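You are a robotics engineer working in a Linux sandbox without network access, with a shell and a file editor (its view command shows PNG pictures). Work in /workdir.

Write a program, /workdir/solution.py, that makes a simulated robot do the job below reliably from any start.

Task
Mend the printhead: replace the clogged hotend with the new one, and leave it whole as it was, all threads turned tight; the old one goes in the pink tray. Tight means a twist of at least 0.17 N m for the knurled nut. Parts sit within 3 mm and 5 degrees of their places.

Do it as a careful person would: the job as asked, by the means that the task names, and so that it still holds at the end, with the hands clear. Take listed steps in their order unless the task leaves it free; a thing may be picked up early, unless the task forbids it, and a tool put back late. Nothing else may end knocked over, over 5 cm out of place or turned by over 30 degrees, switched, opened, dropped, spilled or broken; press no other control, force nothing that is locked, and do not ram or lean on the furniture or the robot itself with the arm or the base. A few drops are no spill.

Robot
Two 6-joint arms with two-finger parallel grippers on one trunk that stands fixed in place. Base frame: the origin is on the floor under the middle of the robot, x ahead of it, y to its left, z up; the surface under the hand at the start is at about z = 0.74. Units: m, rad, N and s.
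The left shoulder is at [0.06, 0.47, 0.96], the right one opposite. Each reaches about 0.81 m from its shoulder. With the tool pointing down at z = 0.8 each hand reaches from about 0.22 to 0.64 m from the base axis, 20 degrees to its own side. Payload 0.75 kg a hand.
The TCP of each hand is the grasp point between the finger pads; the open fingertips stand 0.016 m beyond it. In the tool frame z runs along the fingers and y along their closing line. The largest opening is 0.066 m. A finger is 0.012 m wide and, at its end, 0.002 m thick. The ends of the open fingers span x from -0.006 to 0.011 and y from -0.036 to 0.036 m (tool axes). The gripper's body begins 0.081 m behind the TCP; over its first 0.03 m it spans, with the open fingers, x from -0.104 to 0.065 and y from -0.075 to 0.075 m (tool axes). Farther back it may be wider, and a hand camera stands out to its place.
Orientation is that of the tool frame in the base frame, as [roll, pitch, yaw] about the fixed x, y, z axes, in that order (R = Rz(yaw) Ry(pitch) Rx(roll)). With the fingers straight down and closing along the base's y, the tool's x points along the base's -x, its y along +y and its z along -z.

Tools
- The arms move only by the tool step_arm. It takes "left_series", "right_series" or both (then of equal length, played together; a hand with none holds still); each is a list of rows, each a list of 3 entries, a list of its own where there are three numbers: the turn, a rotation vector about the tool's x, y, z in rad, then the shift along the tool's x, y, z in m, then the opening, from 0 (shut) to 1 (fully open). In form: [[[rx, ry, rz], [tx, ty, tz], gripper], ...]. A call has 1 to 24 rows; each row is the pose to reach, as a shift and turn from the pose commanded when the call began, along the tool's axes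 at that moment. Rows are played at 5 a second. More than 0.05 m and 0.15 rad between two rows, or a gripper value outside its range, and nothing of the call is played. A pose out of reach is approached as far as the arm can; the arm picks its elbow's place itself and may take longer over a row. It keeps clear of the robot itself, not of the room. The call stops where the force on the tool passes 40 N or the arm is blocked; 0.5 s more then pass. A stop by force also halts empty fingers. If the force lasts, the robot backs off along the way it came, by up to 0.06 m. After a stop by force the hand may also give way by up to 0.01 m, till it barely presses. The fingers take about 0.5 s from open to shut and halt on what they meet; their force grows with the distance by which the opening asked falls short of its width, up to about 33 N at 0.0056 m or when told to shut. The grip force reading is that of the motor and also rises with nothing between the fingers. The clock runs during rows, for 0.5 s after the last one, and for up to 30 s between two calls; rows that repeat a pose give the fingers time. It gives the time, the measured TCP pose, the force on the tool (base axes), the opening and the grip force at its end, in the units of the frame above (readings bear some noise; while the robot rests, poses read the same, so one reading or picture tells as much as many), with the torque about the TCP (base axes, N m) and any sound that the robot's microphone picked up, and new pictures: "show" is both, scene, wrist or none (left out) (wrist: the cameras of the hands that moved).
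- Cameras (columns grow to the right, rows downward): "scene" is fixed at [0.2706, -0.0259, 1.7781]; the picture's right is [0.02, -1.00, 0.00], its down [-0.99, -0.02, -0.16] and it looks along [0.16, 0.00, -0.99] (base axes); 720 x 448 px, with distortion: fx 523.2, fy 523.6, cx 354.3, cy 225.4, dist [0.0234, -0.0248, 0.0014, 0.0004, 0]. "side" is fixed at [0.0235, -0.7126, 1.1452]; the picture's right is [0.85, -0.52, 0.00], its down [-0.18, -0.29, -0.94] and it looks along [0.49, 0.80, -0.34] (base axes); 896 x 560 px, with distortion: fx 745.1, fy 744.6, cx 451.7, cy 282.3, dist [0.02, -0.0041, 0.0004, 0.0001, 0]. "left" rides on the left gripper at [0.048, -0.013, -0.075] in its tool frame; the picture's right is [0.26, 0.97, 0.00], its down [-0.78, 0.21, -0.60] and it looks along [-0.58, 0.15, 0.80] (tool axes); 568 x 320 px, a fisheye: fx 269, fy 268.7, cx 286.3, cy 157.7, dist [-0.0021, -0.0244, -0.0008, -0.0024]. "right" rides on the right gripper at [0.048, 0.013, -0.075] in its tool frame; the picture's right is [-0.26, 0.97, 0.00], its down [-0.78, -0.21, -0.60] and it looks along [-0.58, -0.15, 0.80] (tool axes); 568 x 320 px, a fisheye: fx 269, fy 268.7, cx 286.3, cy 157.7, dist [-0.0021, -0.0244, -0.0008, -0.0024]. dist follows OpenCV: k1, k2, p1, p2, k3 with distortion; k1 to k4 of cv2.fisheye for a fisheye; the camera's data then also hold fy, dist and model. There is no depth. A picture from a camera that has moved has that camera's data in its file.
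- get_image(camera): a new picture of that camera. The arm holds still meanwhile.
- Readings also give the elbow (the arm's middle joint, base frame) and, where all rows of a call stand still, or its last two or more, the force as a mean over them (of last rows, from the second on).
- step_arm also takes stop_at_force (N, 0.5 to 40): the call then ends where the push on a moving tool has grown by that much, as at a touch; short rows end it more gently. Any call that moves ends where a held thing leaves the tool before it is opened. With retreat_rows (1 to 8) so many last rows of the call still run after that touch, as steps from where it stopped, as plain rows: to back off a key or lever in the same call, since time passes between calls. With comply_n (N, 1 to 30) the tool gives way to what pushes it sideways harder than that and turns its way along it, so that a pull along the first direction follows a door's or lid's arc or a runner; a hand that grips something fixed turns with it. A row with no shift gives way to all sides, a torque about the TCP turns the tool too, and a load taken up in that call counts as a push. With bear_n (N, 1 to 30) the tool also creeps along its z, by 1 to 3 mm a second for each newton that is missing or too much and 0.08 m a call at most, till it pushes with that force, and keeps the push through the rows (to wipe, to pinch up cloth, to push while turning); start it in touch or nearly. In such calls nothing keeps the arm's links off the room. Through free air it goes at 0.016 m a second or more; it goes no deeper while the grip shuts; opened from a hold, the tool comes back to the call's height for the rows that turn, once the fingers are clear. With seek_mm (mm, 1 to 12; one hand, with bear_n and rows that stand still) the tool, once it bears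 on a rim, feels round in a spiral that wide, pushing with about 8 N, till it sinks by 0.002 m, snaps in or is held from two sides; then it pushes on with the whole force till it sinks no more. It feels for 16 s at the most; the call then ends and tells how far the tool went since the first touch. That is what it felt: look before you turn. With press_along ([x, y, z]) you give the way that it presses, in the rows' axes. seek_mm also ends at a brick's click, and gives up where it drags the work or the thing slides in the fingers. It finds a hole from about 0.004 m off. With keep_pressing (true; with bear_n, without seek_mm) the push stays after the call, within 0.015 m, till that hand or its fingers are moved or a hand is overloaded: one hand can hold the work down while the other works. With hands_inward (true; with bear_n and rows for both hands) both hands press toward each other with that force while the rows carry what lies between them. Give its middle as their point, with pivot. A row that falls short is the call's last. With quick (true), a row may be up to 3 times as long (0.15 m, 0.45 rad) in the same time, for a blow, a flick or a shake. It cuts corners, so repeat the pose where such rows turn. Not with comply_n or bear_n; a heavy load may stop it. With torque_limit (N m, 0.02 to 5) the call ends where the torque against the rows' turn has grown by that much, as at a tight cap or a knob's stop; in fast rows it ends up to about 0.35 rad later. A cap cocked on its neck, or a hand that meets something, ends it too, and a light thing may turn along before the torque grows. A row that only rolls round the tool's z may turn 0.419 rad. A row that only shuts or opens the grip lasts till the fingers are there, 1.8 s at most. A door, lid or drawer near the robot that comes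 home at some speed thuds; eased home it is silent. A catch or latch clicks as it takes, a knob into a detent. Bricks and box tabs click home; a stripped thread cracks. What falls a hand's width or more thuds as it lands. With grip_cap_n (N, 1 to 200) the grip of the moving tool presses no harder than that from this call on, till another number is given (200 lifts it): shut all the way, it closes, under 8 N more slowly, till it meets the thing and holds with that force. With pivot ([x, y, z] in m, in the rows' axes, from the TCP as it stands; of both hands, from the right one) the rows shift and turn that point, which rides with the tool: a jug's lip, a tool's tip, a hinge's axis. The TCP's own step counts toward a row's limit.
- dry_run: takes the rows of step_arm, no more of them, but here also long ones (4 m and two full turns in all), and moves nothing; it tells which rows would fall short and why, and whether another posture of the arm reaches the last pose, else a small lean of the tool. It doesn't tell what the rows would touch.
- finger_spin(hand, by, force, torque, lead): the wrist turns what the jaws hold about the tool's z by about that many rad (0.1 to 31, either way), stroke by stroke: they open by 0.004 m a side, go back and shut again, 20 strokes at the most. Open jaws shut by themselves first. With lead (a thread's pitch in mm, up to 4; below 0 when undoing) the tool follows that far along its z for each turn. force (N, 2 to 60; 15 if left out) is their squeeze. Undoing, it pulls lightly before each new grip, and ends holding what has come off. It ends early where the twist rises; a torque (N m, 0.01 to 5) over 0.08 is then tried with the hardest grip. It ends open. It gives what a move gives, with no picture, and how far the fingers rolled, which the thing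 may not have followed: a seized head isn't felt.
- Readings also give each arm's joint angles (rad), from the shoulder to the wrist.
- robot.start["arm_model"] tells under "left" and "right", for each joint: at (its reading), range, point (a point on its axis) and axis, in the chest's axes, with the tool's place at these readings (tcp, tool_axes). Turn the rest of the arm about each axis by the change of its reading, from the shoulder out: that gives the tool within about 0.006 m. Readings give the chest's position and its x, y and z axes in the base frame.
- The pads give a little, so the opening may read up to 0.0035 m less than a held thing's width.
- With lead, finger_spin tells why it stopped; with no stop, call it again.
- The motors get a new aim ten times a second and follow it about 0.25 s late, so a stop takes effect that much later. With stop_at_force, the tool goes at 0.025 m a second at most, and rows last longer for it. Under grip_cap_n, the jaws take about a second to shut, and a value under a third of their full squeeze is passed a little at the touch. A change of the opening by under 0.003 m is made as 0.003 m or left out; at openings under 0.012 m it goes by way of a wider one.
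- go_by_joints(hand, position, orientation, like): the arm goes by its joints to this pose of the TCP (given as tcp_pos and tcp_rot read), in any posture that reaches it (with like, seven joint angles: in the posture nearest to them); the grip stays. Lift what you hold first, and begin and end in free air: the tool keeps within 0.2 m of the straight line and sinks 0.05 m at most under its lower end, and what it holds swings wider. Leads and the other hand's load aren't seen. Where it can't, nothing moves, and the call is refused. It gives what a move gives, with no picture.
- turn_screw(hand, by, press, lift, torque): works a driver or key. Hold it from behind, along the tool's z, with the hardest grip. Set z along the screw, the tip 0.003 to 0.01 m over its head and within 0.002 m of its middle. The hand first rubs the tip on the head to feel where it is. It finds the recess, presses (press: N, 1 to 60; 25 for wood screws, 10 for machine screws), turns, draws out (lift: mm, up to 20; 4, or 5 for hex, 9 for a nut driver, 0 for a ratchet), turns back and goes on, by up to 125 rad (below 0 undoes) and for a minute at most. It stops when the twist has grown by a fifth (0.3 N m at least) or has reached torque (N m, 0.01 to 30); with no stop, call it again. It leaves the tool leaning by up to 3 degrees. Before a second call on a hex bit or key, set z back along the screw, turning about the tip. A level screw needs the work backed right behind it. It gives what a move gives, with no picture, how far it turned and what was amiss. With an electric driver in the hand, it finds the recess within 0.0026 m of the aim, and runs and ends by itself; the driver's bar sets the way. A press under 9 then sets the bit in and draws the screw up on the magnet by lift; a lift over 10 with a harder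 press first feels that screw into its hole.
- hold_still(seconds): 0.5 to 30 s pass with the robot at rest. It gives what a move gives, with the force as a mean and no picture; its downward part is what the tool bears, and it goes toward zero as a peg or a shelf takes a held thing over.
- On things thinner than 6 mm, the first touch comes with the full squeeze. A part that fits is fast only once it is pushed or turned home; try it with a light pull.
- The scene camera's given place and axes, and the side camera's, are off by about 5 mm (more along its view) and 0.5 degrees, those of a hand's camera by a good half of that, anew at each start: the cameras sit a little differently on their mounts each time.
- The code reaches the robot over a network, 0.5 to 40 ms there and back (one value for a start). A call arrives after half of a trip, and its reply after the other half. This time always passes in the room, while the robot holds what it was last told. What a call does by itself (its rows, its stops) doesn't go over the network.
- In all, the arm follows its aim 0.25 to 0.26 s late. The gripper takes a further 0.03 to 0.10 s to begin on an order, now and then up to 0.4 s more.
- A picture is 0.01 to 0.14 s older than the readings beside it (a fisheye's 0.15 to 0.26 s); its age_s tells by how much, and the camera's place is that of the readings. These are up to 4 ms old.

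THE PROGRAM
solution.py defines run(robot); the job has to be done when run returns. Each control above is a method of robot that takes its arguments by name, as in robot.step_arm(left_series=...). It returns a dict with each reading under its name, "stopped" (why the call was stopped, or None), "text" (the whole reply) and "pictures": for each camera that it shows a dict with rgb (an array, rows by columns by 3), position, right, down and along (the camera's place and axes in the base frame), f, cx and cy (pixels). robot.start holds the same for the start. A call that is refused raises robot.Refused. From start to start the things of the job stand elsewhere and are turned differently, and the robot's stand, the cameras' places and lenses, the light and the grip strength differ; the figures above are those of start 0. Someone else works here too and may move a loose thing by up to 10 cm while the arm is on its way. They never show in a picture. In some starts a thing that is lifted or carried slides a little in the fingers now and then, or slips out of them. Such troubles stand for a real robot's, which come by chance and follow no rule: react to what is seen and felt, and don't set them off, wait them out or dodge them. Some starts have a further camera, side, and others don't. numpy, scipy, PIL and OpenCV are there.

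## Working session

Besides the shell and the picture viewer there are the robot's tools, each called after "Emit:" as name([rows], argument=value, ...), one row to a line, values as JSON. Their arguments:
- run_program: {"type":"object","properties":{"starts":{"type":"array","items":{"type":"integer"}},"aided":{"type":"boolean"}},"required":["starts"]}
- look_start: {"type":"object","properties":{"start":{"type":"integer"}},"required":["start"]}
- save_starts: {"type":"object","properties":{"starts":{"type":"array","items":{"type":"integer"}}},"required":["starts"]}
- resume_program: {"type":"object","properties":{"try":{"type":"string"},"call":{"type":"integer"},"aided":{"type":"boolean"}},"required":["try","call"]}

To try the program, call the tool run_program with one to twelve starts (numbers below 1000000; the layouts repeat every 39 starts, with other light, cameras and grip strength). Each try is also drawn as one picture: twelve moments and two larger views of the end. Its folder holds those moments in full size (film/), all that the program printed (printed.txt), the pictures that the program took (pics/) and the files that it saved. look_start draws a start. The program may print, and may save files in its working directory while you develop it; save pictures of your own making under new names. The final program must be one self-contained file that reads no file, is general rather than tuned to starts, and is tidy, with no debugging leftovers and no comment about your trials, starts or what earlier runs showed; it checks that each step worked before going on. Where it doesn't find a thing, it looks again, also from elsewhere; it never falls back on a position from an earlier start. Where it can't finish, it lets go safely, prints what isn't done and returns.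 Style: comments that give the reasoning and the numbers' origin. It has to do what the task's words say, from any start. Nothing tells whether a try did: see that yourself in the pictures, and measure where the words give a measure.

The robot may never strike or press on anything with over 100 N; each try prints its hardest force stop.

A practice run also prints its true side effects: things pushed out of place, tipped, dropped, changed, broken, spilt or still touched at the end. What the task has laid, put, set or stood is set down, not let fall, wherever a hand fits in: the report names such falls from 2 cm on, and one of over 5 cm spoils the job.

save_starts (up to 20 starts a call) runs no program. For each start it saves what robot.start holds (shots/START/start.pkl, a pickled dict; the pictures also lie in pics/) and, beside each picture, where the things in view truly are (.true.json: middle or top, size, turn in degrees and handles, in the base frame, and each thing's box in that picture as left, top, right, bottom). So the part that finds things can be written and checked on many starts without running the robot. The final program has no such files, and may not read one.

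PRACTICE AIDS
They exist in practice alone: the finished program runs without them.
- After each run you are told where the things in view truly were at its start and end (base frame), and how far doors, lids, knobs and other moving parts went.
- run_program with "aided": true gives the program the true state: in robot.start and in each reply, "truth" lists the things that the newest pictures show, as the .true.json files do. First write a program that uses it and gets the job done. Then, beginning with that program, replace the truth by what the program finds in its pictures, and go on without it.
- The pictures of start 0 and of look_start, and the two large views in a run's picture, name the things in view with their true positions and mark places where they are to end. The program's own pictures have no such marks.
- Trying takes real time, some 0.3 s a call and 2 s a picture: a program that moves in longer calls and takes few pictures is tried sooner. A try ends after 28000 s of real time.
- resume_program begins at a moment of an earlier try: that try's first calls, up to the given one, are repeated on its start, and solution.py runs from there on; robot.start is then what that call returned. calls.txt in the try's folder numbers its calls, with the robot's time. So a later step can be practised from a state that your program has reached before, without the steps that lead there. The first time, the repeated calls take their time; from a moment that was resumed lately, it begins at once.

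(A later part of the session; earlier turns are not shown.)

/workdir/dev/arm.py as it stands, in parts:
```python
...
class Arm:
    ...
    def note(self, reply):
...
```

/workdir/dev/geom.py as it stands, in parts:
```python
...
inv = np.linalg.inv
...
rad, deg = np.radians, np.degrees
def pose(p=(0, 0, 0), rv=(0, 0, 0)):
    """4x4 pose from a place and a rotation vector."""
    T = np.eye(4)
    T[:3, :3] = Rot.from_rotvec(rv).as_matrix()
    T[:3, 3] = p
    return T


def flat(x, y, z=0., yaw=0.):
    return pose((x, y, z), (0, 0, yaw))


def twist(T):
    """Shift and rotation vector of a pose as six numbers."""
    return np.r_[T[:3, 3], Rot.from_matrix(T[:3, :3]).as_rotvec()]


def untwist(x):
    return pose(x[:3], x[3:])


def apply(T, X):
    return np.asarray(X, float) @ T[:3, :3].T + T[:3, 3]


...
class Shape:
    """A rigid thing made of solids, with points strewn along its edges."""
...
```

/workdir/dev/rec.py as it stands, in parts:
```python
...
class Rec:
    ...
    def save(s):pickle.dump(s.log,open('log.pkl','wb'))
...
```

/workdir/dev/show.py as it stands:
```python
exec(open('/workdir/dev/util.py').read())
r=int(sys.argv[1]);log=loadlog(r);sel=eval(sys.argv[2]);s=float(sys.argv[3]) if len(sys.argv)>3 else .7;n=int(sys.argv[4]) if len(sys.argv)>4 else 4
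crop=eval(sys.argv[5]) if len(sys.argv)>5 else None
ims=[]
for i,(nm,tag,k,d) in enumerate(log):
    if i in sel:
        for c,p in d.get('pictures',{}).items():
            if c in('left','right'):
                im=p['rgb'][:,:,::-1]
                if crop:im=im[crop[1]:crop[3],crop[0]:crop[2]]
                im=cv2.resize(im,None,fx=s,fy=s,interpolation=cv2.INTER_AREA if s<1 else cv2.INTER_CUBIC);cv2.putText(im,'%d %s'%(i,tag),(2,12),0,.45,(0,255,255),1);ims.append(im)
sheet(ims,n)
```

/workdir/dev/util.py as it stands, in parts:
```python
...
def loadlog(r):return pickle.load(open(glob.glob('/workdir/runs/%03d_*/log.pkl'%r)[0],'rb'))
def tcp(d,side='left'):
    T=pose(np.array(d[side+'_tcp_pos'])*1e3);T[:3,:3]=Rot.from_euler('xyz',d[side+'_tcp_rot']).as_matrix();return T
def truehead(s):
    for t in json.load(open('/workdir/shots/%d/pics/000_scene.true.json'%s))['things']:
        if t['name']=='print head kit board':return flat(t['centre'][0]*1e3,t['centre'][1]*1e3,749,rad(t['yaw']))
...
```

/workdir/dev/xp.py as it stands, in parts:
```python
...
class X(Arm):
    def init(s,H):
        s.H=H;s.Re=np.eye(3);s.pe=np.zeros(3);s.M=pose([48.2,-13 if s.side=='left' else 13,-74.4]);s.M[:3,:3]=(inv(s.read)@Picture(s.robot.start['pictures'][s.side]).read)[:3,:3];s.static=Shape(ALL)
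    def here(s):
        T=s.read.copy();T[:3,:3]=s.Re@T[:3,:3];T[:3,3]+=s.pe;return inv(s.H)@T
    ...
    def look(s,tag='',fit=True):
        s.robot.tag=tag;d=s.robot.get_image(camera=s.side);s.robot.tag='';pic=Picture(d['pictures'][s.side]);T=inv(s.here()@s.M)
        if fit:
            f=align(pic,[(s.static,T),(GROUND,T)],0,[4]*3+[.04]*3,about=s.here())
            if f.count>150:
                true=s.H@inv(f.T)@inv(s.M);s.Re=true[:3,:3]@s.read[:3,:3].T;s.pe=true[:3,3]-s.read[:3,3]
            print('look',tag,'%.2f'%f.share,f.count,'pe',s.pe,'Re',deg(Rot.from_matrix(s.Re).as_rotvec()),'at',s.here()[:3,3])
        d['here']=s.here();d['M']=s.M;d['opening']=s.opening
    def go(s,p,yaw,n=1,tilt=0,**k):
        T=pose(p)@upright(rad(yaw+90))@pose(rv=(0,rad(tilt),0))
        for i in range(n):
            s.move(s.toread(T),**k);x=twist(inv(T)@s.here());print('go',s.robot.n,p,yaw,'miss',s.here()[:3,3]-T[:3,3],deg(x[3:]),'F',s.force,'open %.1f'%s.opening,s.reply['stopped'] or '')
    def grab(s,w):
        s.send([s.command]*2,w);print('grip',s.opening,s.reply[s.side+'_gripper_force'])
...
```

View /workdir/v/a.png

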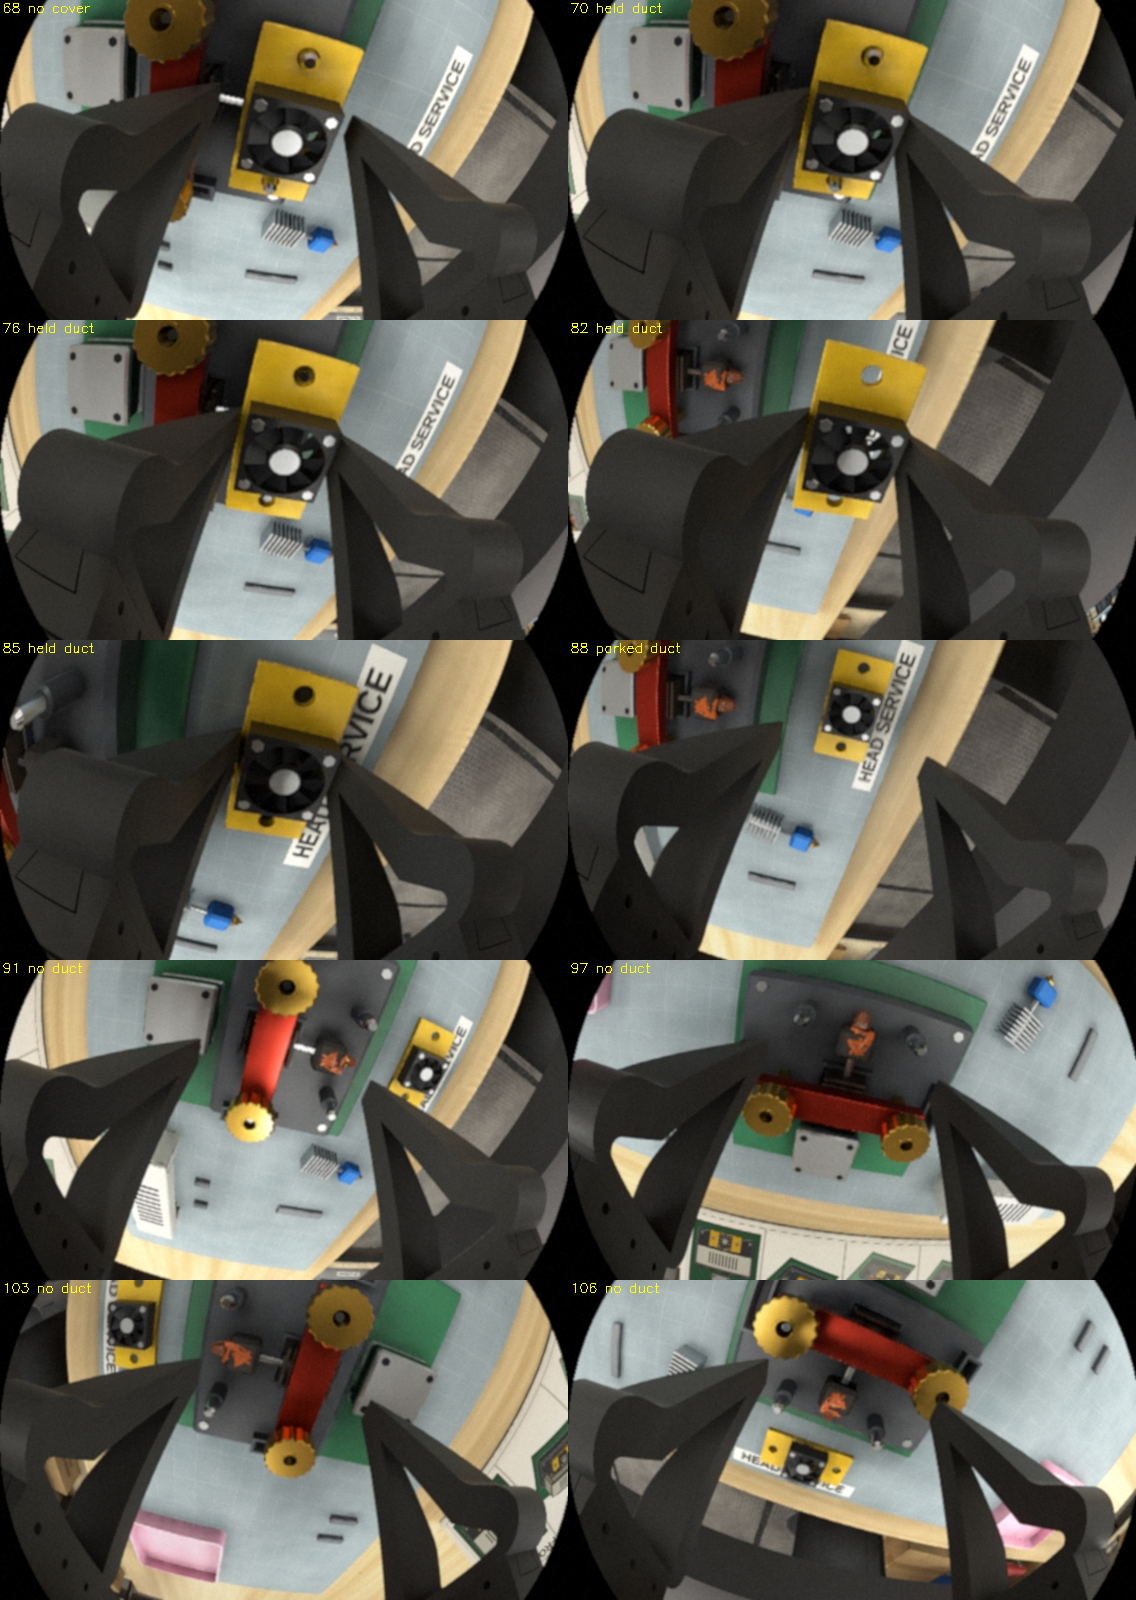

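```bash
cd /workdir; cat >> dev/xp.py <<'E'
def resumed(robot,run,call,start):
    import glob
    log=pickle.load(open(glob.glob('/workdir/runs/%03d_*/log.pkl'%run)[0],'rb'));s0=pickle.load(open('/workdir/shots/%d/start.pkl'%start,'rb'))
    print('resume keys',[k for k in robot.start if not k.startswith(('left','right'))])
    now=robot.start;robot=Rec(robot);robot.start=s0
    import json
    t=[t for t in json.load(open('/workdir/shots/%d/pics/000_scene.true.json'%start))['things'] if t['name']=='print head kit board'][0];H=flat(t['centre'][0]*1e3,t['centre'][1]*1e3,749,rad(t['yaw']))
    L=X(robot,'left');R=X(robot,'right');L.init(H);R.init(H)
    robot.log=log[:call+1];robot.n=call
    for A in (L,R):
        for nm,tag,k,d in log[1:call+1]:
            if 'left_tcp_pos' in d:A.note(d)
            if 'cmd' in d:A.command=d['cmd'].get(A.side,A.command)
            r=k.get(A.side+'_series')
            if r:
                A.command=A.command@pose(np.array(r[-1][1])*1e3,r[-1][0]);A.grip=r[-1][2]
                if d['stopped'] or 'out of reach' in d['text']:A.command=A.read.copy()
            if k.get('hand')==A.side:A.command=A.read.copy()
            if 'here' in d and A.side in d['pictures']:
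                T=A.H@d['here'];A.Re=T[:3,:3]@A.read[:3,:3].T;A.pe=T[:3,3]-A.read[:3,3]
        A.play=rad([.12,.8,.5,.15,.25,.15]);A.sag=rad([0.05,-.5,.3,0,-.3,0])
    return robot,L,R
def spin(s,**k):
    s.note(s.robot.finger_spin(hand=s.side,**k));s.command=s.read.copy();s.grip=min(1,s.opening/66)
    print('spin',s.robot.n,k,'at',s.here()[:3,3],'q6',deg(s.q[5]),'F',s.force,'open',s.opening,s.reply[s.side+'_gripper_force'],'t',s.reply['t'],s.reply['stopped'])
def tr(s,*names):
    for t in s.robot.log[-1][3].get('truth',[]):
        if t['name'] in names:print('   true',t['name'],apply(inv(s.H),np.array(t['centre'])*1e3),t['size'],t['yaw'],t['tilt'])
E
cat > dev/e8.py <<'E'
def run(robot):
    robot,L,R=resumed(robot,10,106,8);L.static=Shape(BASE)
    try:
        L.go([-34,0,100],90,2);L.look('nut');tr(L,'knurled nut','clamp bar','clogged hotend')
        L.go([-34,0,72],90,2,grip=40,step=10);L.look('nut');L.go([-34,0,72],90,1);L.look('nut')
        for i in range(6):
            spin(L,by=-6.3,lead=-1,force=25);print(L.reply['text'][-600:] if i==0 else '');L.look('spun');tr(L,'knurled nut')
            if L.reply['left_gripper_force']>5:break
    finally: robot.save()
E
dev/mk e8
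```

```text
(no output)
```

Emit:
resume_program(try="010_start8", call=106, aided=true)

```text
start 8: the program ran to its end; ended at 166 s after 11 calls; force stops 0; side effects: head bar is still touched; head nut0 is still touched; picture: runs/011_start8/film.png
truly, at the start (base frame, m): printhead middle [0.423, 0.156, 0.781], turned -89.0 degrees; new hotend middle [0.329, 0.262, 0.757], turned -101.0 degrees; fan duct middle [0.375, 0.155, 0.801], turned -89.0 degrees; head cover middle [0.418, 0.156, 0.802], turned -89.0 degrees; clogged hotend middle [0.4, 0.156, 0.785], turned -89.0 degrees; pink tray top [0.343, -0.116, 0.753], turned -89.0 degrees; scrap tray middle [0.343, -0.116, 0.759], turned -89.0 degrees; print head kit board middle [0.418, 0.156, 0.748], turned -89.0 degrees; print head leaflet middle [0.731, 0.223, 0.873], turned -86.0 degrees
truly, at the end (base frame, m): printhead middle [0.422, 0.155, 0.781], turned -89.0 degrees; new hotend middle [0.329, 0.262, 0.757], turned -101.0 degrees; clamp bar middle [0.417, 0.155, 0.798], turned -89.0 degrees; fan duct middle [0.305, 0.15, 0.757], turned -88.0 degrees; knurled nut middle [0.417, 0.189, 0.81], turned -88.0 degrees; knurled nut middle [0.418, 0.121, 0.81], turned -89.0 degrees; head cover middle [0.488, 0.327, 0.773], turned -89.0 degrees; clogged hotend middle [0.399, 0.154, 0.785], turned -89.0 degrees; pink tray top [0.343, -0.116, 0.753], turned -89.0 degrees; print head kit board middle [0.417, 0.156, 0.748], turned -89.0 degrees; scrap tray middle [0.343, -0.116, 0.759], turned -89.0 degrees; print head leaflet middle [0.731, 0.223, 0.873], turned -86.0 degrees
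resume keys ['stopped', 'text', 't', 'chest position', 'chest axes', 'taken', 'truth', 'pictures', 'arm_model']
go 108 [-34, 0, 100] 90 miss [-0.2  0.  -0.7] [ 0.2 -0.   0.1] F [ 8.5 -6.4 -4.5] open 65.9 
go 109 [-34, 0, 100] 90 miss [-0.  -0.4 -0.6] [ 0.1  0.1 -0.1] F [-6.   3.5  0.4] open 65.9 
look nut 0.66 338 pe [-1.9 -0.1  0.5] Re [-1.5  0.4  3.1] at [-37.2  -0.2  99.1]
   true clamp bar [ 1. -0. 49.] [0.088, 0.018, 0.009] -89.0 0
   true knurled nut [-33.   -0.4  61. ] [0.025, 0.025, 0.015] -89.0 0
   true knurled nut [35.  -0.6 61. ] [0.025, 0.025, 0.015] -89.0 0
   true clogged hotend [  0.7 -19.   36. ] [0.022, 0.062, 0.016] -89.0 0
go 111 [-34, 0, 72] 90 miss [-0.4 -0.2 -0.5] [-0.2 -0.3  0. ] F [ 1.3 -1.3  4.2] open 39.9 
go 112 [-34, 0, 72] 90 miss [ 0.3 -0.6 -1.7] [-0.   0.   0.1] F [ 7.3 -6.2 -6.3] open 39.9 
look nut 0.47 218 pe [-1.7  0.   0.5] Re [-1.5  0.5  3.2] at [-33.8  -0.4  70.3]
go 114 [-34, 0, 72] 90 miss [-0.5  0.2 -1.5] [-0.1 -0.   0.2] F [ 8.  -6.3 -4.9] open 39.9 
look nut 0.52 238 pe [-0.9  0.1  0.6] Re [-1.5  0.9  3.5] at [-34.6   1.   70.6]
   [116 finger_spin] fingers rolled: -0.227 | strokes: 3 | stopped: the arm has no room for the strokes
spin 116 {'by': -6.3, 'lead': -1, 'force': 25} at [-34.6   0.2  69.5] q6 174.8218542045251 F [-1.3 -1.1  0.6] open 23.400000000000002 22.0 t 165.5 the arm has no room for the strokes
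r_force: 22.0
left_joint angles: [0.665, 0.545, 0.0, 1.623, -0.007, 0.974, 3.051]
left_elbow: [0.222, 0.3431, 1.1859]
right_tcp_pos: [0.3163, -0.0509, 0.8881]
right_tcp_rot: [-2.374, -0.059, -0.482]
right_ft_force: [0.3, 0.3, -0.3]
right_wrist_torque: [-0.01, 0.0, 0.02]
right_opening: 0.0
right_gripper_force: 25.9
right_joint angles: [1.019, 0.251, 0.0, 2.066, 0.096, 0.054, -1.758]
right_elbow: [0.129, -0.357, 1.2359]
chest position: [-0.0, 0.0, 0.9599]
chest axes: [[1.0, 0.0, 0.0], [0.0, 1.0, 0.0], [0.0, 0.0, 1.0]]
fingers rolled: -0.227
strokes: 3
stopped: the arm has no room for the strokes
look spun 0.51 207 pe [-1.2 -0.6 -0.9] Re [-2.2  1.5  3.7] at [-33.9  -0.1  68. ]
   true knurled nut [-33.   -0.4  61. ] [0.025, 0.025, 0.015] -88.0 0
   true knurled nut [35.  -0.6 61. ] [0.025, 0.025, 0.015] -89.0 0
```

```bash
cd /workdir; cat > dev/e8.py <<'E'
def run(robot):
    robot,L,R=resumed(robot,10,106,8);L.static=Shape(BASE)
    try:
        y=-90
        L.go([-34,0,100],y,2);L.look('nut');tr(L,'knurled nut','clamp bar','clogged hotend')
        L.go([-34,0,73],y,2,grip=40,step=10);L.look('nut');L.go([-34,0,73],y,1);L.look('nut');print(deg(L.q),L.reply['t'])
        for i in range(6):
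            spin(L,by=-6.3,lead=-1,force=25);L.look('spun');tr(L,'knurled nut')
            if L.reply['left_gripper_force']>5:break
    finally: robot.save()
E
dev/mk e8; cat runs/011_start8/calls.txt | tail -5 | cut -c1-300
```

```text
113 126.3 s get_image
114 127.3 s step_arm
115 127.3 s get_image
116 165.5 s finger_spin
117 165.6 s get_image
```

Emit:
resume_program(try="010_start8", call=106, aided=true)

```text
start 8: the program ran to its end; ended at 261 s after 12 calls; force stops 0; side effects: head bar is still touched; head nut0 is still touched; picture: runs/012_start8/film.png
truly, at the start (base frame, m): printhead middle [0.423, 0.156, 0.781], turned -89.0 degrees; new hotend middle [0.329, 0.262, 0.757], turned -101.0 degrees; fan duct middle [0.375, 0.155, 0.801], turned -89.0 degrees; head cover middle [0.418, 0.156, 0.802], turned -89.0 degrees; clogged hotend middle [0.4, 0.156, 0.785], turned -89.0 degrees; pink tray top [0.343, -0.116, 0.753], turned -89.0 degrees; scrap tray middle [0.343, -0.116, 0.759], turned -89.0 degrees; print head kit board middle [0.418, 0.156, 0.748], turned -89.0 degrees; print head leaflet middle [0.731, 0.223, 0.873], turned -86.0 degrees
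truly, at the end (base frame, m): printhead middle [0.422, 0.155, 0.781], turned -89.0 degrees; new hotend middle [0.329, 0.262, 0.757], turned -101.0 degrees; clamp bar middle [0.418, 0.155, 0.798], turned -89.0 degrees; fan duct middle [0.305, 0.15, 0.757], turned -88.0 degrees; knurled nut middle [0.417, 0.189, 0.81], turned 112.0 degrees; knurled nut middle [0.418, 0.121, 0.81], turned -89.0 degrees; head cover middle [0.488, 0.327, 0.773], turned -89.0 degrees; clogged hotend middle [0.399, 0.155, 0.785], turned -89.0 degrees; pink tray top [0.343, -0.116, 0.753], turned -89.0 degrees; print head kit board middle [0.417, 0.156, 0.748], turned -89.0 degrees; scrap tray middle [0.343, -0.116, 0.759], turned -89.0 degrees; print head leaflet middle [0.731, 0.223, 0.873], turned -86.0 degrees
resume keys ['stopped', 'text', 't', 'chest position', 'chest axes', 'taken', 'truth', 'pictures', 'arm_model']
go 107 [-34, 0, 100] -90 miss [-0.1  0.1 -0.7] [-0.1  0.   0.4] F [ 7.4 -5.7 -5.1] open 65.9 
go 108 [-34, 0, 100] -90 miss [ 0.3 -0.3 -0.1] [ 0.1 -0.2 -0. ] F [ 0.1 -1.  -7. ] open 65.9 
look nut 0.69 672 pe [ 2.1 -2.3  0.5] Re [-1.9  0.6  3.2] at [-34.6   3.9  99.6]
   true clamp bar [ 1. -0. 49.] [0.088, 0.018, 0.009] -89.0 0
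   true knurled nut [-33.   -0.4  61. ] [0.025, 0.025, 0.015] -89.0 0
   true knurled nut [35.  -0.6 61. ] [0.025, 0.025, 0.015] -89.0 0
   true clogged hotend [  0.7 -19.   36. ] [0.022, 0.062, 0.016] -89.0 0
go 110 [-34, 0, 73] -90 miss [-0.5 -0.7 -0.4] [-0.1 -0.2  0.1] F [ 1.3 -1.8  4. ] open 39.9 
go 111 [-34, 0, 73] -90 miss [-0.  -0.  -0.3] [ 0.2 -0.1 -0.3] F [-8.8  7.3  0.9] open 39.9 
look nut 0.49 477 pe [ 1.8 -2.7  0.6] Re [-1.7  0.3  3.5] at [-33.6  -0.3  72.8]
go 113 [-34, 0, 73] -90 miss [ 0.6 -0.3 -0.2] [-0.1  0.1 -0.1] F [-5.9  4.4  0.4] open 39.9 
look nut 0.50 487 pe [ 2.  -2.9  0.6] Re [-1.7  0.4  3.4] at [-33.2  -0.1  72.8]
[ 38.8  30.7  93.1  -2.   57.  -52.6] 121.6
   [115 finger_spin] fingers rolled: -3.543 | strokes: 6
spin 115 {'by': -6.3, 'lead': -1, 'force': 25} at [-32.3   2.4  72.3] q6 170.78923145977447 F [-0.1  0.3 -0.5] open 57.8 0.0 t 187.2 None
look spun 0.59 233 pe [-2.2 -2.1 -0.2] Re [-1.3  0.2  3.1] at [-33.1  -1.8  71.5]
   true knurled nut [-33.   -0.4  61. ] [0.025, 0.025, 0.015] 100.0 0
   true knurled nut [35.  -0.6 61. ] [0.025, 0.025, 0.015] -89.0 0
   [117 finger_spin] fingers rolled: -0.332 | strokes: 3 | stopped: the arm has no room for the strokes
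spin 117 {'by': -6.3, 'lead': -1, 'force': 25} at [-30.8  -1.6  53.5] q6 135.73921946862822 F [-1.5 -0.3  5.6] open 19.8 33.1 t 260.8 the arm has no room for the strokes
look spun 0.48 230 pe [-4.1 -1.2  0.8] Re [-1.8 -0.9  3.5] at [-31.8  -3.4  54.5]
   true knurled nut [-33.   -0.4  61. ] [0.025, 0.025, 0.015] 112.0 0
   true knurled nut [35.  -0.6 61. ] [0.025, 0.025, 0.015] -89.0 0
```

```bash
cd /workdir; ls runs/012_start8/film; tail -5 runs/012_start8/calls.txt; python3 - <<'E'
exec(open('/workdir/dev/util.py').read())
log=loadlog(12)
for i in (113,115,117):print(log[i][3]['text'][:700]);print([k for k in log[i][3]])
E
python3 dev/show.py 12 "[112,114,116,118]" 0.8 2
```

```text
00_114s.png
01_114s.png
02_121s.png
03_121s.png
04_121s.png
05_187s.png
06_187s.png
07_261s.png
08_261s.png
09_261s.png
10_261s.png
11_261s.png
114 121.6 s get_image
115 187.2 s finger_spin
116 187.2 s get_image
117 260.8 s finger_spin
118 260.9 s get_image
t: 121.6
left_tcp_pos: [0.4153, 0.1921, 0.8212]
left_tcp_rot: [3.135, -0.031, 1.529]
left_ft_force: [-5.9, 4.4, 0.4]
left_wrist_torque: [0.02, -0.12, -0.05]
left_opening: 0.0399
left_gripper_force: 0.0
left_joint angles: [0.677, 0.536, 0.0, 1.623, -0.035, 0.995, -0.916]
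left_elbow: [0.2189, 0.3421, 1.187]
right_tcp_pos: [0.316, -0.0507, 0.8875]
right_tcp_rot: [-2.375, -0.059, -0.482]
right_ft_force: [-0.3, 0.6, -0.2]
right_wrist_torque: [0.0, 0.01, 0.01]
right_opening: 0.0
right_gripper_force: 26.0
right_joint angles: [1.021, 0.253, 0.0, 2.066, 0.096, 0.054, -1.758]
right_elbow: [0.1289, -0.3571, 1.2361]
left joints allow a turn about the tool's z of: [2.094, -3.84]
chest position: [-0.0, 0.
['stopped', 'text', 't', 'left_tcp_pos', 'left_tcp_rot', 'left_ft_force', 'left_wrist_torque', 'left_opening', 'left_gripper_force', 'left_joint angles', 'left_elbow', 'right_tcp_pos', 'right_tcp_rot', 'right_ft_force', 'right_wrist_torque', 'right_opening', 'right_gripper_force', 'right_joint angles', 'right_elbow', "left joints allow a turn about the tool's z of", 'chest position', 'chest axes', 'truth', 'pictures']
t: 187.2
left_tcp_pos: [0.4178, 0.1912, 0.8207]
left_tcp_rot: [-3.128, 0.028, -0.841]
left_ft_force: [-0.1, 0.3, -0.5]
left_mean force: [-1.07, 0.81, 0.03]
left_wrist_torque: [0.08, -0.13, -0.09]
left_opening: 0.0578
left_gripper_force: 0.0
left_joint angles: [0.67, 0.55, 0.0, 1.6, -0.021, 1.016, 2.981]
left_elbow: [0.2232, 0.3409, 1.1849]
right_tcp_pos: [0.3161, -0.0509, 0.8881]
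right_tcp_rot: [-2.373, -0.059, -0.482]
right_ft_force: [0.3, 0.1, 0.4]
right_mean force: [-0.08, 0.16, -0.24]
right_wrist_torque: [0.02, 0.0, 0.02]
right_opening: 0.0
right_gripper_force: 25.9
right_joint angles: [1.019, 0.251, 0.0, 2.066, 0.096, 0.054, -1.758]
right_elbow: [0.1289, -0.3571, 1.2361]
chest position:
['stopped', 'text', 't', 'left_tcp_pos', 'left_tcp_rot', 'left_ft_force', 'left_mean force', 'left_wrist_torque', 'left_opening', 'left_gripper_force', 'left_joint angles', 'left_elbow', 'right_tcp_pos', 'right_tcp_rot', 'right_ft_force', 'right_mean force', 'right_wrist_torque', 'right_opening', 'right_gripper_force', 'right_joint angles', 'right_elbow', 'chest position', 'chest axes', 'fingers rolled', 'strokes', 'truth', 'pictures']
t: 260.8
left_tcp_pos: [0.4181, 0.1889, 0.8027]
left_tcp_rot: [3.13, 0.031, -1.452]
left_ft_force: [-1.5, -0.3, 5.6]
left_mean force: [-1.11, 0.15, 5.55]
left_wrist_torque: [0.02, 0.39, -0.08]
left_opening: 0.0198
left_gripper_force: 33.1
left_joint angles: [0.672, 0.592, 0.0, 1.595, -0.016, 0.984, 2.37]
left_elbow: [0.23, 0.3348, 1.1761]
right_tcp_pos: [0.3161, -0.0509, 0.8882]
right_tcp_rot: [-2.373, -0.059, -0.482]
right_ft_force: [0.0, 0.0, 1.0]
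right_mean force: [-0.07, 0.07, 0.07]
right_wrist_torque: [0.0, -0.01, 0.0]
right_opening: 0.0
right_gripper_force: 25.7
right_joint angles: [1.019, 0.251, 0.0, 2.066, 0.096, 0.054, -1.759]
right_elbow: [0.1289, -0.3571, 1.2361]
chest position: [
['stopped', 'text', 't', 'left_tcp_pos', 'left_tcp_rot', 'left_ft_force', 'left_mean force', 'left_wrist_torque', 'left_opening', 'left_gripper_force', 'left_joint angles', 'left_elbow', 'right_tcp_pos', 'right_tcp_rot', 'right_ft_force', 'right_mean force', 'right_wrist_torque', 'right_opening', 'right_gripper_force', 'right_joint angles', 'right_elbow', 'chest position', 'chest axes', 'fingers rolled', 'strokes', 'truth', 'pictures']
```

View /workdir/runs/012_start8/film.png

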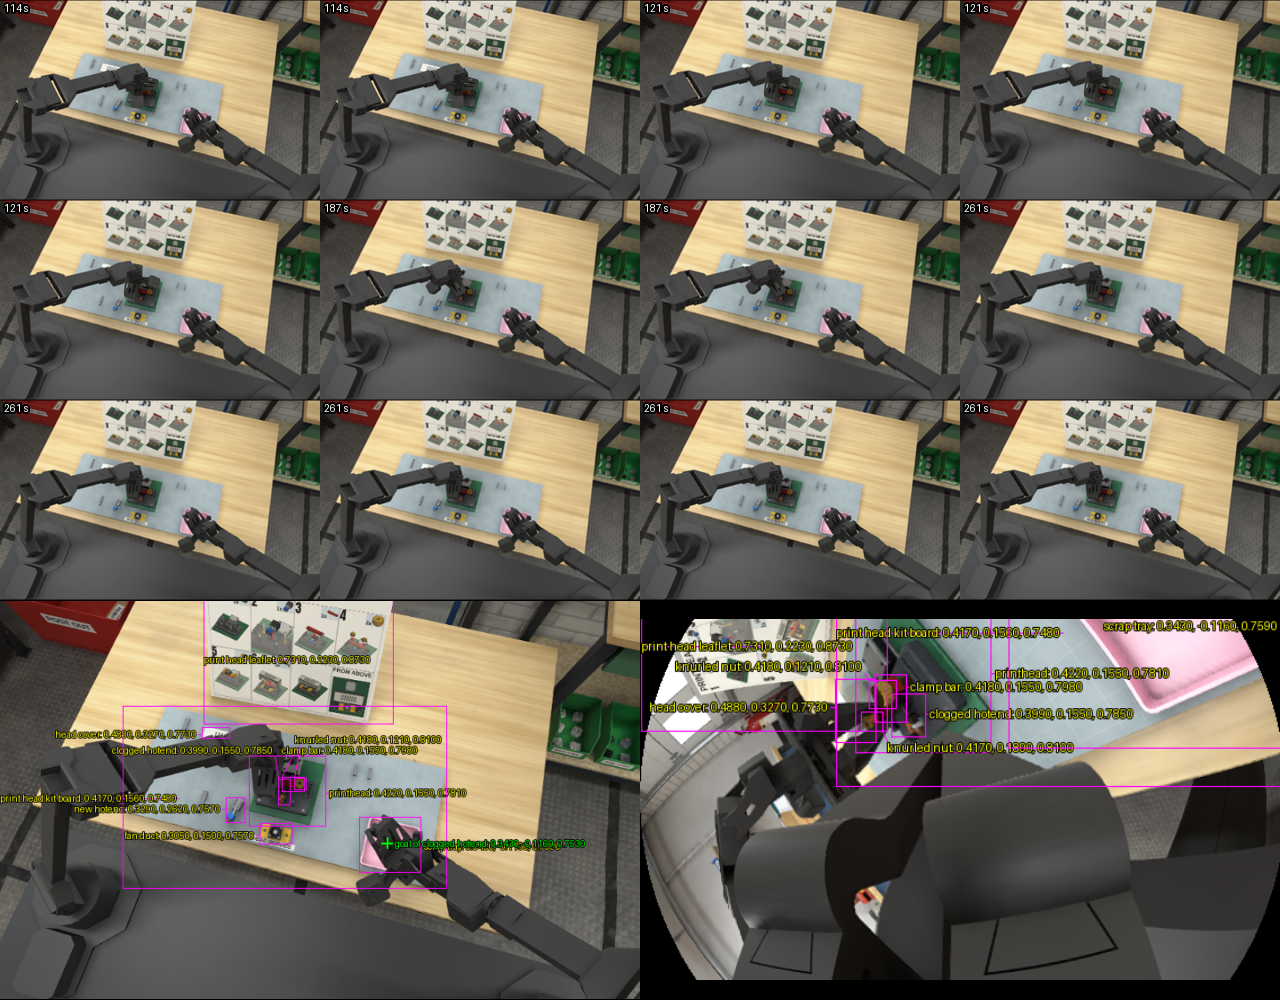

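```bash
cd /workdir; cat > dev/an4.py <<'E'
exec(open('/workdir/dev/util.py').read())
log=loadlog(10);H=truehead(8);obs=[]
for i,(nm,tag,k,d) in enumerate(log):
    if 'left_tcp_pos' in d:rd=tcp(d)
    if tag in('no cover','no duct') and 'left' in d['pictures']:obs.append((i,rd,d['here']@d['M']));M0=d['M']
def f(x):
    M=untwist([x[0],x[1],0,x[2],x[3],0])@M0;r=[]
    for i,rd,C in obs:
        T=rd.copy();T[:3,:3]=Rot.from_rotvec(x[7:10]).as_matrix()@T[:3,:3];T[:3,3]+=x[4:7]
        e=twist(inv(T)@H@C@inv(M));r.append(e*[1,1,1,100,100,100])
    return np.ravel(r)
s=least_squares(f,np.zeros(10),loss='soft_l1');print(s.x[:2],deg(s.x[2:4]),s.x[4:7],deg(s.x[7:]));print(np.c_[[o[0] for o in obs],f(s.x).reshape(-1,6)])
E
python3 dev/an4.py
```

```text
[-1.05  1.87] [ 0.02 -0.38] [-0.47 -1.46  0.57] [-1.7   0.41  3.29]
[[ 44.     0.1   -0.29   0.1   -0.11   0.17   0.12]
 [ 47.    -1.7   -0.32  -0.2    0.04   1.01  -0.26]
 [ 50.    -0.26  -0.31  -0.23   0.12   0.1    0.05]
 [ 53.    -0.42  -0.12  -0.1   -0.05   0.26  -0.1 ]
 [ 56.     0.12   0.24  -0.65   0.06   0.16  -0.21]
 [ 59.    -0.11   0.01  -0.17  -0.48   0.37  -0.15]
 [ 63.     0.31   0.13  -0.06   0.23   0.27   0.1 ]
 [ 66.     0.1    0.02   0.46  -0.15  -0.95   0.12]
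 [ 68.    -0.15  -0.16   0.36  -0.37  -1.13   0.17]
 [ 91.    -0.1    0.33   0.09   0.29  -0.13   0.27]
 [ 94.     0.73  -0.17   0.25   0.06  -0.62   0.07]
 [ 97.     0.48   0.36   0.37   0.37  -0.06   0.17]
 [100.     0.47   0.01   0.3    0.05  -0.11   0.09]
 [103.     0.47   0.78  -0.33   0.38  -0.08  -0.21]
 [106.    -0.86  -0.37  -0.22  -0.51   0.37  -0.25]]
```

```bash
cd /workdir; cat > dev/e8.py <<'E'
def roll(s,a,rise=0,grip=None,**k):
    n=int(np.ceil(abs(a)/rad(22)));C=s.command
    if grip is not None:s.grip=grip/66
    rows=[[[0,0,a*i/n],[0,0,0],s.grip] for i in list(range(1,n+1))+[n]]
    s.note(s.robot.step_arm(**{s.side+'_series':rows},**k));s.command=C@flat(0,0,0,a)
    if s.reply['stopped']:s.command=s.read.copy()
    print('roll',s.robot.n,'%.0f'%deg(a),'at',s.here()[:3,3],'q6 %.1f'%deg(s.q[5]),'lag %.1f'%deg(twist(inv(s.read)@s.command)[5]),'F',s.force,s.reply[s.side+'_wrist_torque'],'open %.1f'%s.opening,s.reply['t'],s.reply['stopped'] or '')
def yawnow(s):
    T=s.here();return deg(np.arctan2(-T[1,0],-T[0,0]))-90
def run(robot):
    robot,L,R=resumed(robot,10,106,8);L.static=Shape(BASE)
    L.M=untwist([-1.05,1.87,0,0,rad(-.38),0])@L.M
    try:
        y=160
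        L.go([-33,0,100],y,2);L.look('nut')
        for i in range(7):
            z=73
            L.go([-34,0,z],y,2,grip=36,step=10);L.look('nut');L.go([-34,0,z],y,1);print(deg(L.q))
            L.grab(0);L.look('held')
            if i==0:
                for j in range(4):roll(L,rad(-2))
            roll(L,rad(-310));L.look('spun');tr(L,'knurled nut')
            z0=L.here()[2,3];p=L.here()[:3,3]
            L.go(p+[0,0,5],yawnow(L),1,free=False);L.look('pulled');tr(L,'knurled nut')
            if L.here()[2,3]>z0+3.5:break
            L.go(p,yawnow(L),1,free=False);L.grab(36);roll(L,rad(310))
    finally: robot.save()
E
dev/mk e8
```

```text
(no output)
```

Emit:
resume_program(try="010_start8", call=106, aided=true)

```text
start 8: the program ran to its end; ended at 222 s after 98 calls; force stops 0; side effects: none; picture: runs/013_start8/film.png
truly, at the start (base frame, m): printhead middle [0.423, 0.156, 0.781], turned -89.0 degrees; new hotend middle [0.329, 0.262, 0.757], turned -101.0 degrees; fan duct middle [0.375, 0.155, 0.801], turned -89.0 degrees; head cover middle [0.418, 0.156, 0.802], turned -89.0 degrees; clogged hotend middle [0.4, 0.156, 0.785], turned -89.0 degrees; pink tray top [0.343, -0.116, 0.753], turned -89.0 degrees; scrap tray middle [0.343, -0.116, 0.759], turned -89.0 degrees; print head kit board middle [0.418, 0.156, 0.748], turned -89.0 degrees; print head leaflet middle [0.731, 0.223, 0.873], turned -86.0 degrees
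truly, at the end (base frame, m): printhead middle [0.41, 0.167, 0.781], turned -81.0 degrees; new hotend middle [0.329, 0.262, 0.757], turned -101.0 degrees; clamp bar middle [0.405, 0.166, 0.798], turned -81.0 degrees; fan duct middle [0.305, 0.15, 0.757], turned -88.0 degrees; knurled nut middle [0.399, 0.2, 0.816], turned -81.0 degrees; knurled nut middle [0.41, 0.133, 0.81], turned -81.0 degrees; head cover middle [0.488, 0.327, 0.773], turned -89.0 degrees; clogged hotend middle [0.387, 0.163, 0.785], turned -81.0 degrees; pink tray top [0.343, -0.116, 0.753], turned -89.0 degrees; print head kit board middle [0.417, 0.156, 0.748], turned -89.0 degrees; scrap tray middle [0.343, -0.116, 0.759], turned -89.0 degrees; print head leaflet middle [0.731, 0.223, 0.873], turned -86.0 degrees
.6 -7.7 -3.6] open 35.5 
[  38.9   28.5   96.7   -2.1   55.8 -156.9]
grip 23.8 32.9
look held 0.48 243 pe [12.4 -9.1  0.1] Re [-1.8  0.1 -2.4] at [-34.6  -1.1  73.4]
roll 185 -310 at [-35.6  -0.3  74.4] q6 152.7 lag -0.5 F [ 1.1 -1.   0.4] [-0.04, -0.3, -0.11] open 23.8 200.8 
look spun 0.62 291 pe [11.9 -9.1  0.4] Re [-2.   0.1 -2.5] at [-35.6  -0.8  74.7]
   true knurled nut [-41.2 -13.3  66. ] [0.025, 0.025, 0.015] -33.0 0
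   true knurled nut [25.9 -6.5 61. ] [0.025, 0.025, 0.015] -83.0 0
go 187 [-35.6  -0.8  79.7] -250.57477620692404 miss [-0.4 -2.2 -3.5] [-0.3 -0.5  0.1] F [ -4.6   2.  -15.3] open 23.8 
look pulled 0.57 264 pe [14.  -9.5 -0.9] Re [-2.6 -0.2 -3.3] at [-35.6  -0.9  74.9]
   true knurled nut [-42.3 -15.3  67. ] [0.025, 0.025, 0.015] -33.0 1
   true knurled nut [25.9 -7.5 61. ] [0.025, 0.025, 0.015] -82.0 1
go 189 [-35.6  -0.8  74.7] -251.52743811986662 miss [-0.7 -0.2 -1. ] [-0.1 -0.  -0.1] F [-8.7  7.5  1.4] open 23.8 
grip 35.7 0.1
roll 191 310 at [-34.3   0.9  73.2] q6 -156.8 lag 0.3 F [-2.2  1.5  1.6] [-0.16, -0.1, 0.02] open 35.7 207.6 
go 192 [-34, 0, 73] 160 miss [-0.3  0.7  0. ] [-0.1  0.   0.3] F [ 3.4 -2.   1.4] open 35.7 
go 193 [-34, 0, 73] 160 miss [-0.3  0.5 -0.1] [ 0.  -0.  -0.2] F [ 1.5 -1.8  1.9] open 35.7 
look nut 0.53 273 pe [ 14.5 -10.8   0.4] Re [-2.   0.4 -3.4] at [-32.9   1.   74.2]
go 195 [-34, 0, 73] 160 miss [ 0.   0.6 -0.8] [-0.1  0.1 -0.2] F [10.7 -8.5 -5.4] open 35.7 
[  38.9   28.5   97.1   -2.1   55.2 -155.4]
grip 23.3 33.0
look held 0.45 237 pe [ 15.  -10.7   0.5] Re [-1.9  0.6 -3.4] at [-33.8   1.   72.3]
roll 198 -310 at [-33.4   0.8  73.2] q6 154.3 lag -0.2 F [ 7.4 -6.8 -0.1] [-0.1, 0.26, 0.01] open 23.3 215.2 
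look spun 0.59 285 pe [ 13.9 -10.1   0.4] Re [-2.1  0.1 -3.6] at [-34.   -0.3  73.1]
   true knurled nut [-42.3 -15.3  67. ] [0.025, 0.025, 0.015] -82.0 0
   true knurled nut [24.9 -7.4 61. ] [0.025, 0.025, 0.015] -82.0 0
go 200 [-34.   -0.3  78.1] -250.24280879542445 miss [-0.2 -2.5 -3.1] [-0.2 -0.4 -0. ] F [ -0.6   0.6 -13.2] open 23.3 
look pulled 0.55 266 pe [ 16.4 -10.1  -1.4] Re [-3.  -0.2 -4.6] at [-34.2  -0.3  73.2]
   true knurled nut [-43.3 -18.2  68. ] [0.025, 0.025, 0.015] -81.0 1
   true knurled nut [23.9 -8.4 61. ] [0.025, 0.025, 0.015] -81.0 1
go 202 [-34.   -0.3  73.1] -251.21518900590502 miss [-1.5 -0.1 -1.5] [-0.3 -0.4  0. ] F [-8.9  8.4  0.4] open 23.3 
grip 36.3 0.0
roll 204 310 at [-33.8   1.   71.7] q6 -154.6 lag 0.2 F [-1.9  1.2  0.7] [0.06, -0.04, -0.08] open 36.3 221.9
```

```bash
cd /workdir; grep -v '^go\|^\[\|25.9\|true knurled nut \[[23]' runs/013_start8/printed.txt | cut -c1-170 | head -64
```

```text
resume keys ['stopped', 'text', 't', 'chest position', 'chest axes', 'taken', 'truth', 'pictures', 'arm_model']
look nut 0.60 372 pe [ 0.3 -1.   0.4] Re [-2.   0.4  3.3] at [-35.    2.4  99.3]
look nut 0.52 266 pe [-0.4 -1.5  0.2] Re [-1.7  0.1  3.2] at [-33.8  -1.4  72.3]
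grip 23.3 33.4
look held 0.47 244 pe [ 0.1 -0.8 -0. ] Re [-1.9  0.5  3.2] at [-34.2   0.8  73.9]
roll 116 -2 at [-34.1   0.9  73.9] q6 -161.8 lag -1.0 F [-7.6  6.3  1.9] [0.03, -0.12, -0.13] open 23.3 122.2 
roll 117 -2 at [-34.    1.3  73.8] q6 -159.9 lag -1.2 F [-2.6  2.4  2.9] [0.05, 0.34, -0.13] open 23.1 123.1 
roll 118 -2 at [-34.1   1.5  73.7] q6 -158.8 lag -2.0 F [-4.5  4.4  1.4] [-0.01, -0.01, -0.3] open 23.1 124.0 
roll 119 -2 at [-34.1   1.5  73.7] q6 -156.5 lag -1.7 F [-6.2  5.7  1.7] [-0.11, -0.14, -0.31] open 23.1 124.9 
roll 120 -310 at [-33.7   1.1  74.1] q6 154.7 lag -0.3 F [-7.8  6.3  3.1] [-0.31, -0.27, -0.02] open 23.1 128.6 
look spun 0.59 284 pe [-1.  -0.8  0.4] Re [-2.  -0.1  3.2] at [-33.8  -0.   74.5]
   true knurled nut [-33.   -0.4  62. ] [0.025, 0.025, 0.015] -136.0 0
look pulled 0.52 265 pe [ 1.  -1.7  0.3] Re [-2.   0.1  2.6] at [-33.6   0.3  74.7]
   true knurled nut [-34.   -2.4  62. ] [0.025, 0.025, 0.015] -136.0 0
grip 36.1 0.0
roll 126 310 at [-34.3  -0.8  74.7] q6 -154.6 lag 0.2 F [ 7.9 -6.6 -4.3] [0.05, 0.0, -0.02] open 36.1 135.4 
look nut 0.51 261 pe [ 1.2 -2.1  0.2] Re [-1.8  0.2  2.5] at [-32.8  -0.3  72.8]
grip 23.8 33.3
look held 0.44 229 pe [ 1.6 -2.3  0.3] Re [-1.9  0.6  2.4] at [-34.2   0.3  72.3]
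roll 133 -310 at [-34.3   0.4  73.1] q6 147.6 lag -0.5 F [ 6.4 -6.1 -1.3] [0.04, -0.25, -0.06] open 23.8 143.2 
look spun 0.58 273 pe [ 0.7 -2.1  0.6] Re [-2.  -0.1  2.1] at [-34.6  -0.5  73.4]
   true knurled nut [-34.   -2.4  62. ] [0.025, 0.025, 0.015] 174.0 0
look pulled 0.58 276 pe [ 2.7 -3.1  0.1] Re [-2.1 -0.1  1.4] at [-34.5  -0.6  73.4]
   true knurled nut [-35.1  -4.4  63. ] [0.025, 0.025, 0.015] 174.0 0
grip 35.7 0.0
roll 139 310 at [-35.4  -1.4  73.3] q6 -161.8 lag 0.3 F [11.  -8.4 -4.3] [0.15, 0.23, 0.07] open 35.7 150.0 
look nut 0.49 247 pe [ 3.5 -3.5  0.3] Re [-1.9  0.4  1.6] at [-32.6   0.1  72.7]
grip 23.400000000000002 32.9
look held 0.45 231 pe [ 3.7 -4.1  0.3] Re [-1.7  0.4  1.4] at [-34.1  -0.1  72.5]
roll 146 -310 at [-34.1   0.   73.2] q6 149.1 lag -0.3 F [ 7.6 -5.6  0.2] [0.02, 0.05, -0.11] open 23.4 157.6 
look spun 0.61 289 pe [ 3.1 -3.4  0.5] Re [-2.  -0.   1.3] at [-34.7  -0.6  73.4]
   true knurled nut [-35.1  -4.4  63. ] [0.025, 0.025, 0.015] 124.0 0
look pulled 0.58 273 pe [ 5.3 -4.6  0.2] Re [-2.1 -0.2  0.2] at [-34.8  -0.7  73.5]
   true knurled nut [-37.1  -7.4  64. ] [0.025, 0.025, 0.015] 125.0 0
grip 36.3 0.1
roll 152 310 at [-35.7  -1.3  73. ] q6 -160.7 lag 0.4 F [ 3.3 -3.4 -3.9] [-0.15, -0.14, 0.06] open 36.3 164.4 
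look nut 0.49 257 pe [ 6.4 -5.2 -0.3] Re [-1.8  0.6  0.2] at [-34.1   1.2  72.8]
grip 23.400000000000002 33.4
look held 0.47 243 pe [ 6.5 -5.3  0.3] Re [-1.8  0.1 -0. ] at [-34.1  -0.1  74. ]
roll 159 -310 at [-34.2   0.2  74.7] q6 150.2 lag -0.5 F [ 5.8 -3.2  0.5] [0.03, -0.19, -0.13] open 23.1 172.0 
look spun 0.61 291 pe [ 5.5 -4.9  0.5] Re [-2.1 -0.2 -0. ] at [-34.6  -0.7  74.9]
   true knurled nut [-37.1  -7.4  64. ] [0.025, 0.025, 0.015] 71.0 0
look pulled 0.60 283 pe [ 8.7 -5.6 -1.9] Re [-3.3 -0.2 -1.3] at [-34.7  -0.5  75.2]
   true knurled nut [-38.2 -10.3  66. ] [0.025, 0.025, 0.015] 70.0 1
grip 36.1 0.1
roll 165 310 at [-34.1  -0.1  74.4] q6 -158.7 lag 0.5 F [-4.5  4.3  1.9] [-0.14, -0.08, 0.06] open 36.1 178.8 
look nut 0.51 259 pe [ 9.4 -7.7 -0. ] Re [-2.   0.4 -1.1] at [-31.4   0.9  75. ]
grip 23.7 33.2
look held 0.46 238 pe [ 9.9 -7.8  0.1] Re [-1.8  0.3 -1.3] at [-34.2  -0.2  73.2]
roll 172 -310 at [-34.7   0.   73.9] q6 151.6 lag -0.7 F [10.8 -8.1 -1. ] [0.19, 0.42, -0.09] open 23.5 186.4 
look spun 0.60 286 pe [ 9.3 -7.6  0.4] Re [-2.1 -0.  -1.3] at [-34.9  -0.6  74.2]
   true knurled nut [-39.2 -10.3  65. ] [0.025, 0.025, 0.015] 18.0 0
look pulled 0.60 282 pe [11.6 -8.2 -0.6] Re [-2.6 -0.2 -2.3] at [-35.   -0.6  74.4]
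   true knurled nut [-40.2 -13.3  66. ] [0.025, 0.025, 0.015] 17.0 1
grip 35.5 0.1
roll 178 310 at [-33.6   1.   75.9] q6 -157.7 lag 0.1 F [ 1.  -0.6 -4.3] [-0.1, -0.11, 0.06] open 35.5 193.2 
look nut 0.52 272 pe [12.4 -9.5  0.3] Re [-1.9  0.3 -2.4] at [-32.8   1.1  73.9]
grip 23.8 32.9
look held 0.48 243 pe [12.4 -9.1  0.1] Re [-1.8  0.1 -2.4] at [-34.6  -1.1  73.4]
roll 185 -310 at [-35.6  -0.3  74.4] q6 152.7 lag -0.5 F [ 1.1 -1.   0.4] [-0.04, -0.3, -0.11] open 23.8 200.8 
look spun 0.62 291 pe [11.9 -9.1  0.4] Re [-2.   0.1 -2.5] at [-35.6  -0.8  74.7]
   true knurled nut [-41.2 -13.3  66. ] [0.025, 0.025, 0.015] -33.0 0
look pulled 0.57 264 pe [14.  -9.5 -0.9] Re [-2.6 -0.2 -3.3] at [-35.6  -0.9  74.9]
   true knurled nut [-42.3 -15.3  67. ] [0.025, 0.025, 0.015] -33.0 1
```

```bash
cd /workdir; python3 - <<'E'
s=open('dev/e8.py').read()
i=s.index('def run');open('dev/xp.py','a').write(s[:i])
E
cat > dev/e9.py <<'E'
def run(robot):
    robot,L,R=resumed(robot,13,204,8);L.static=Shape(BASE)
    L.M=untwist([-1.05,1.87,0,0,rad(-.38),0])@L.M
    try:
        y=160
        for i in range(6):
            z=77+i*.5
            L.go([-34,0,z],y,1,grip=36,step=10);L.look('nut');L.go([-34,0,z],y,1);tr(L,'knurled nut')
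            L.grab(0)
            roll(L,rad(-310));L.look('spun');tr(L,'knurled nut')
            z0=L.here()[2,3];p=L.here()[:3,3]
            L.go(p+[0,0,2],yawnow(L),1,free=False);L.look('pulled');tr(L,'knurled nut')
            if L.here()[2,3]>z0+1.2:
                L.go(p+[0,0,5],yawnow(L),1,free=False);L.look('pulled');tr(L,'knurled nut')
                if L.here()[2,3]>z0+3.5:break
            L.go(p,yawnow(L),1,free=False);L.grab(36);roll(L,rad(310))
        else:return
        for z in (10,15,25,40):L.go(p+[0,0,z],yawnow(L),1,free=False,step=10);L.look('held nut')
    finally: robot.save()
E
dev/mk e9
```

```text
(no output)
```

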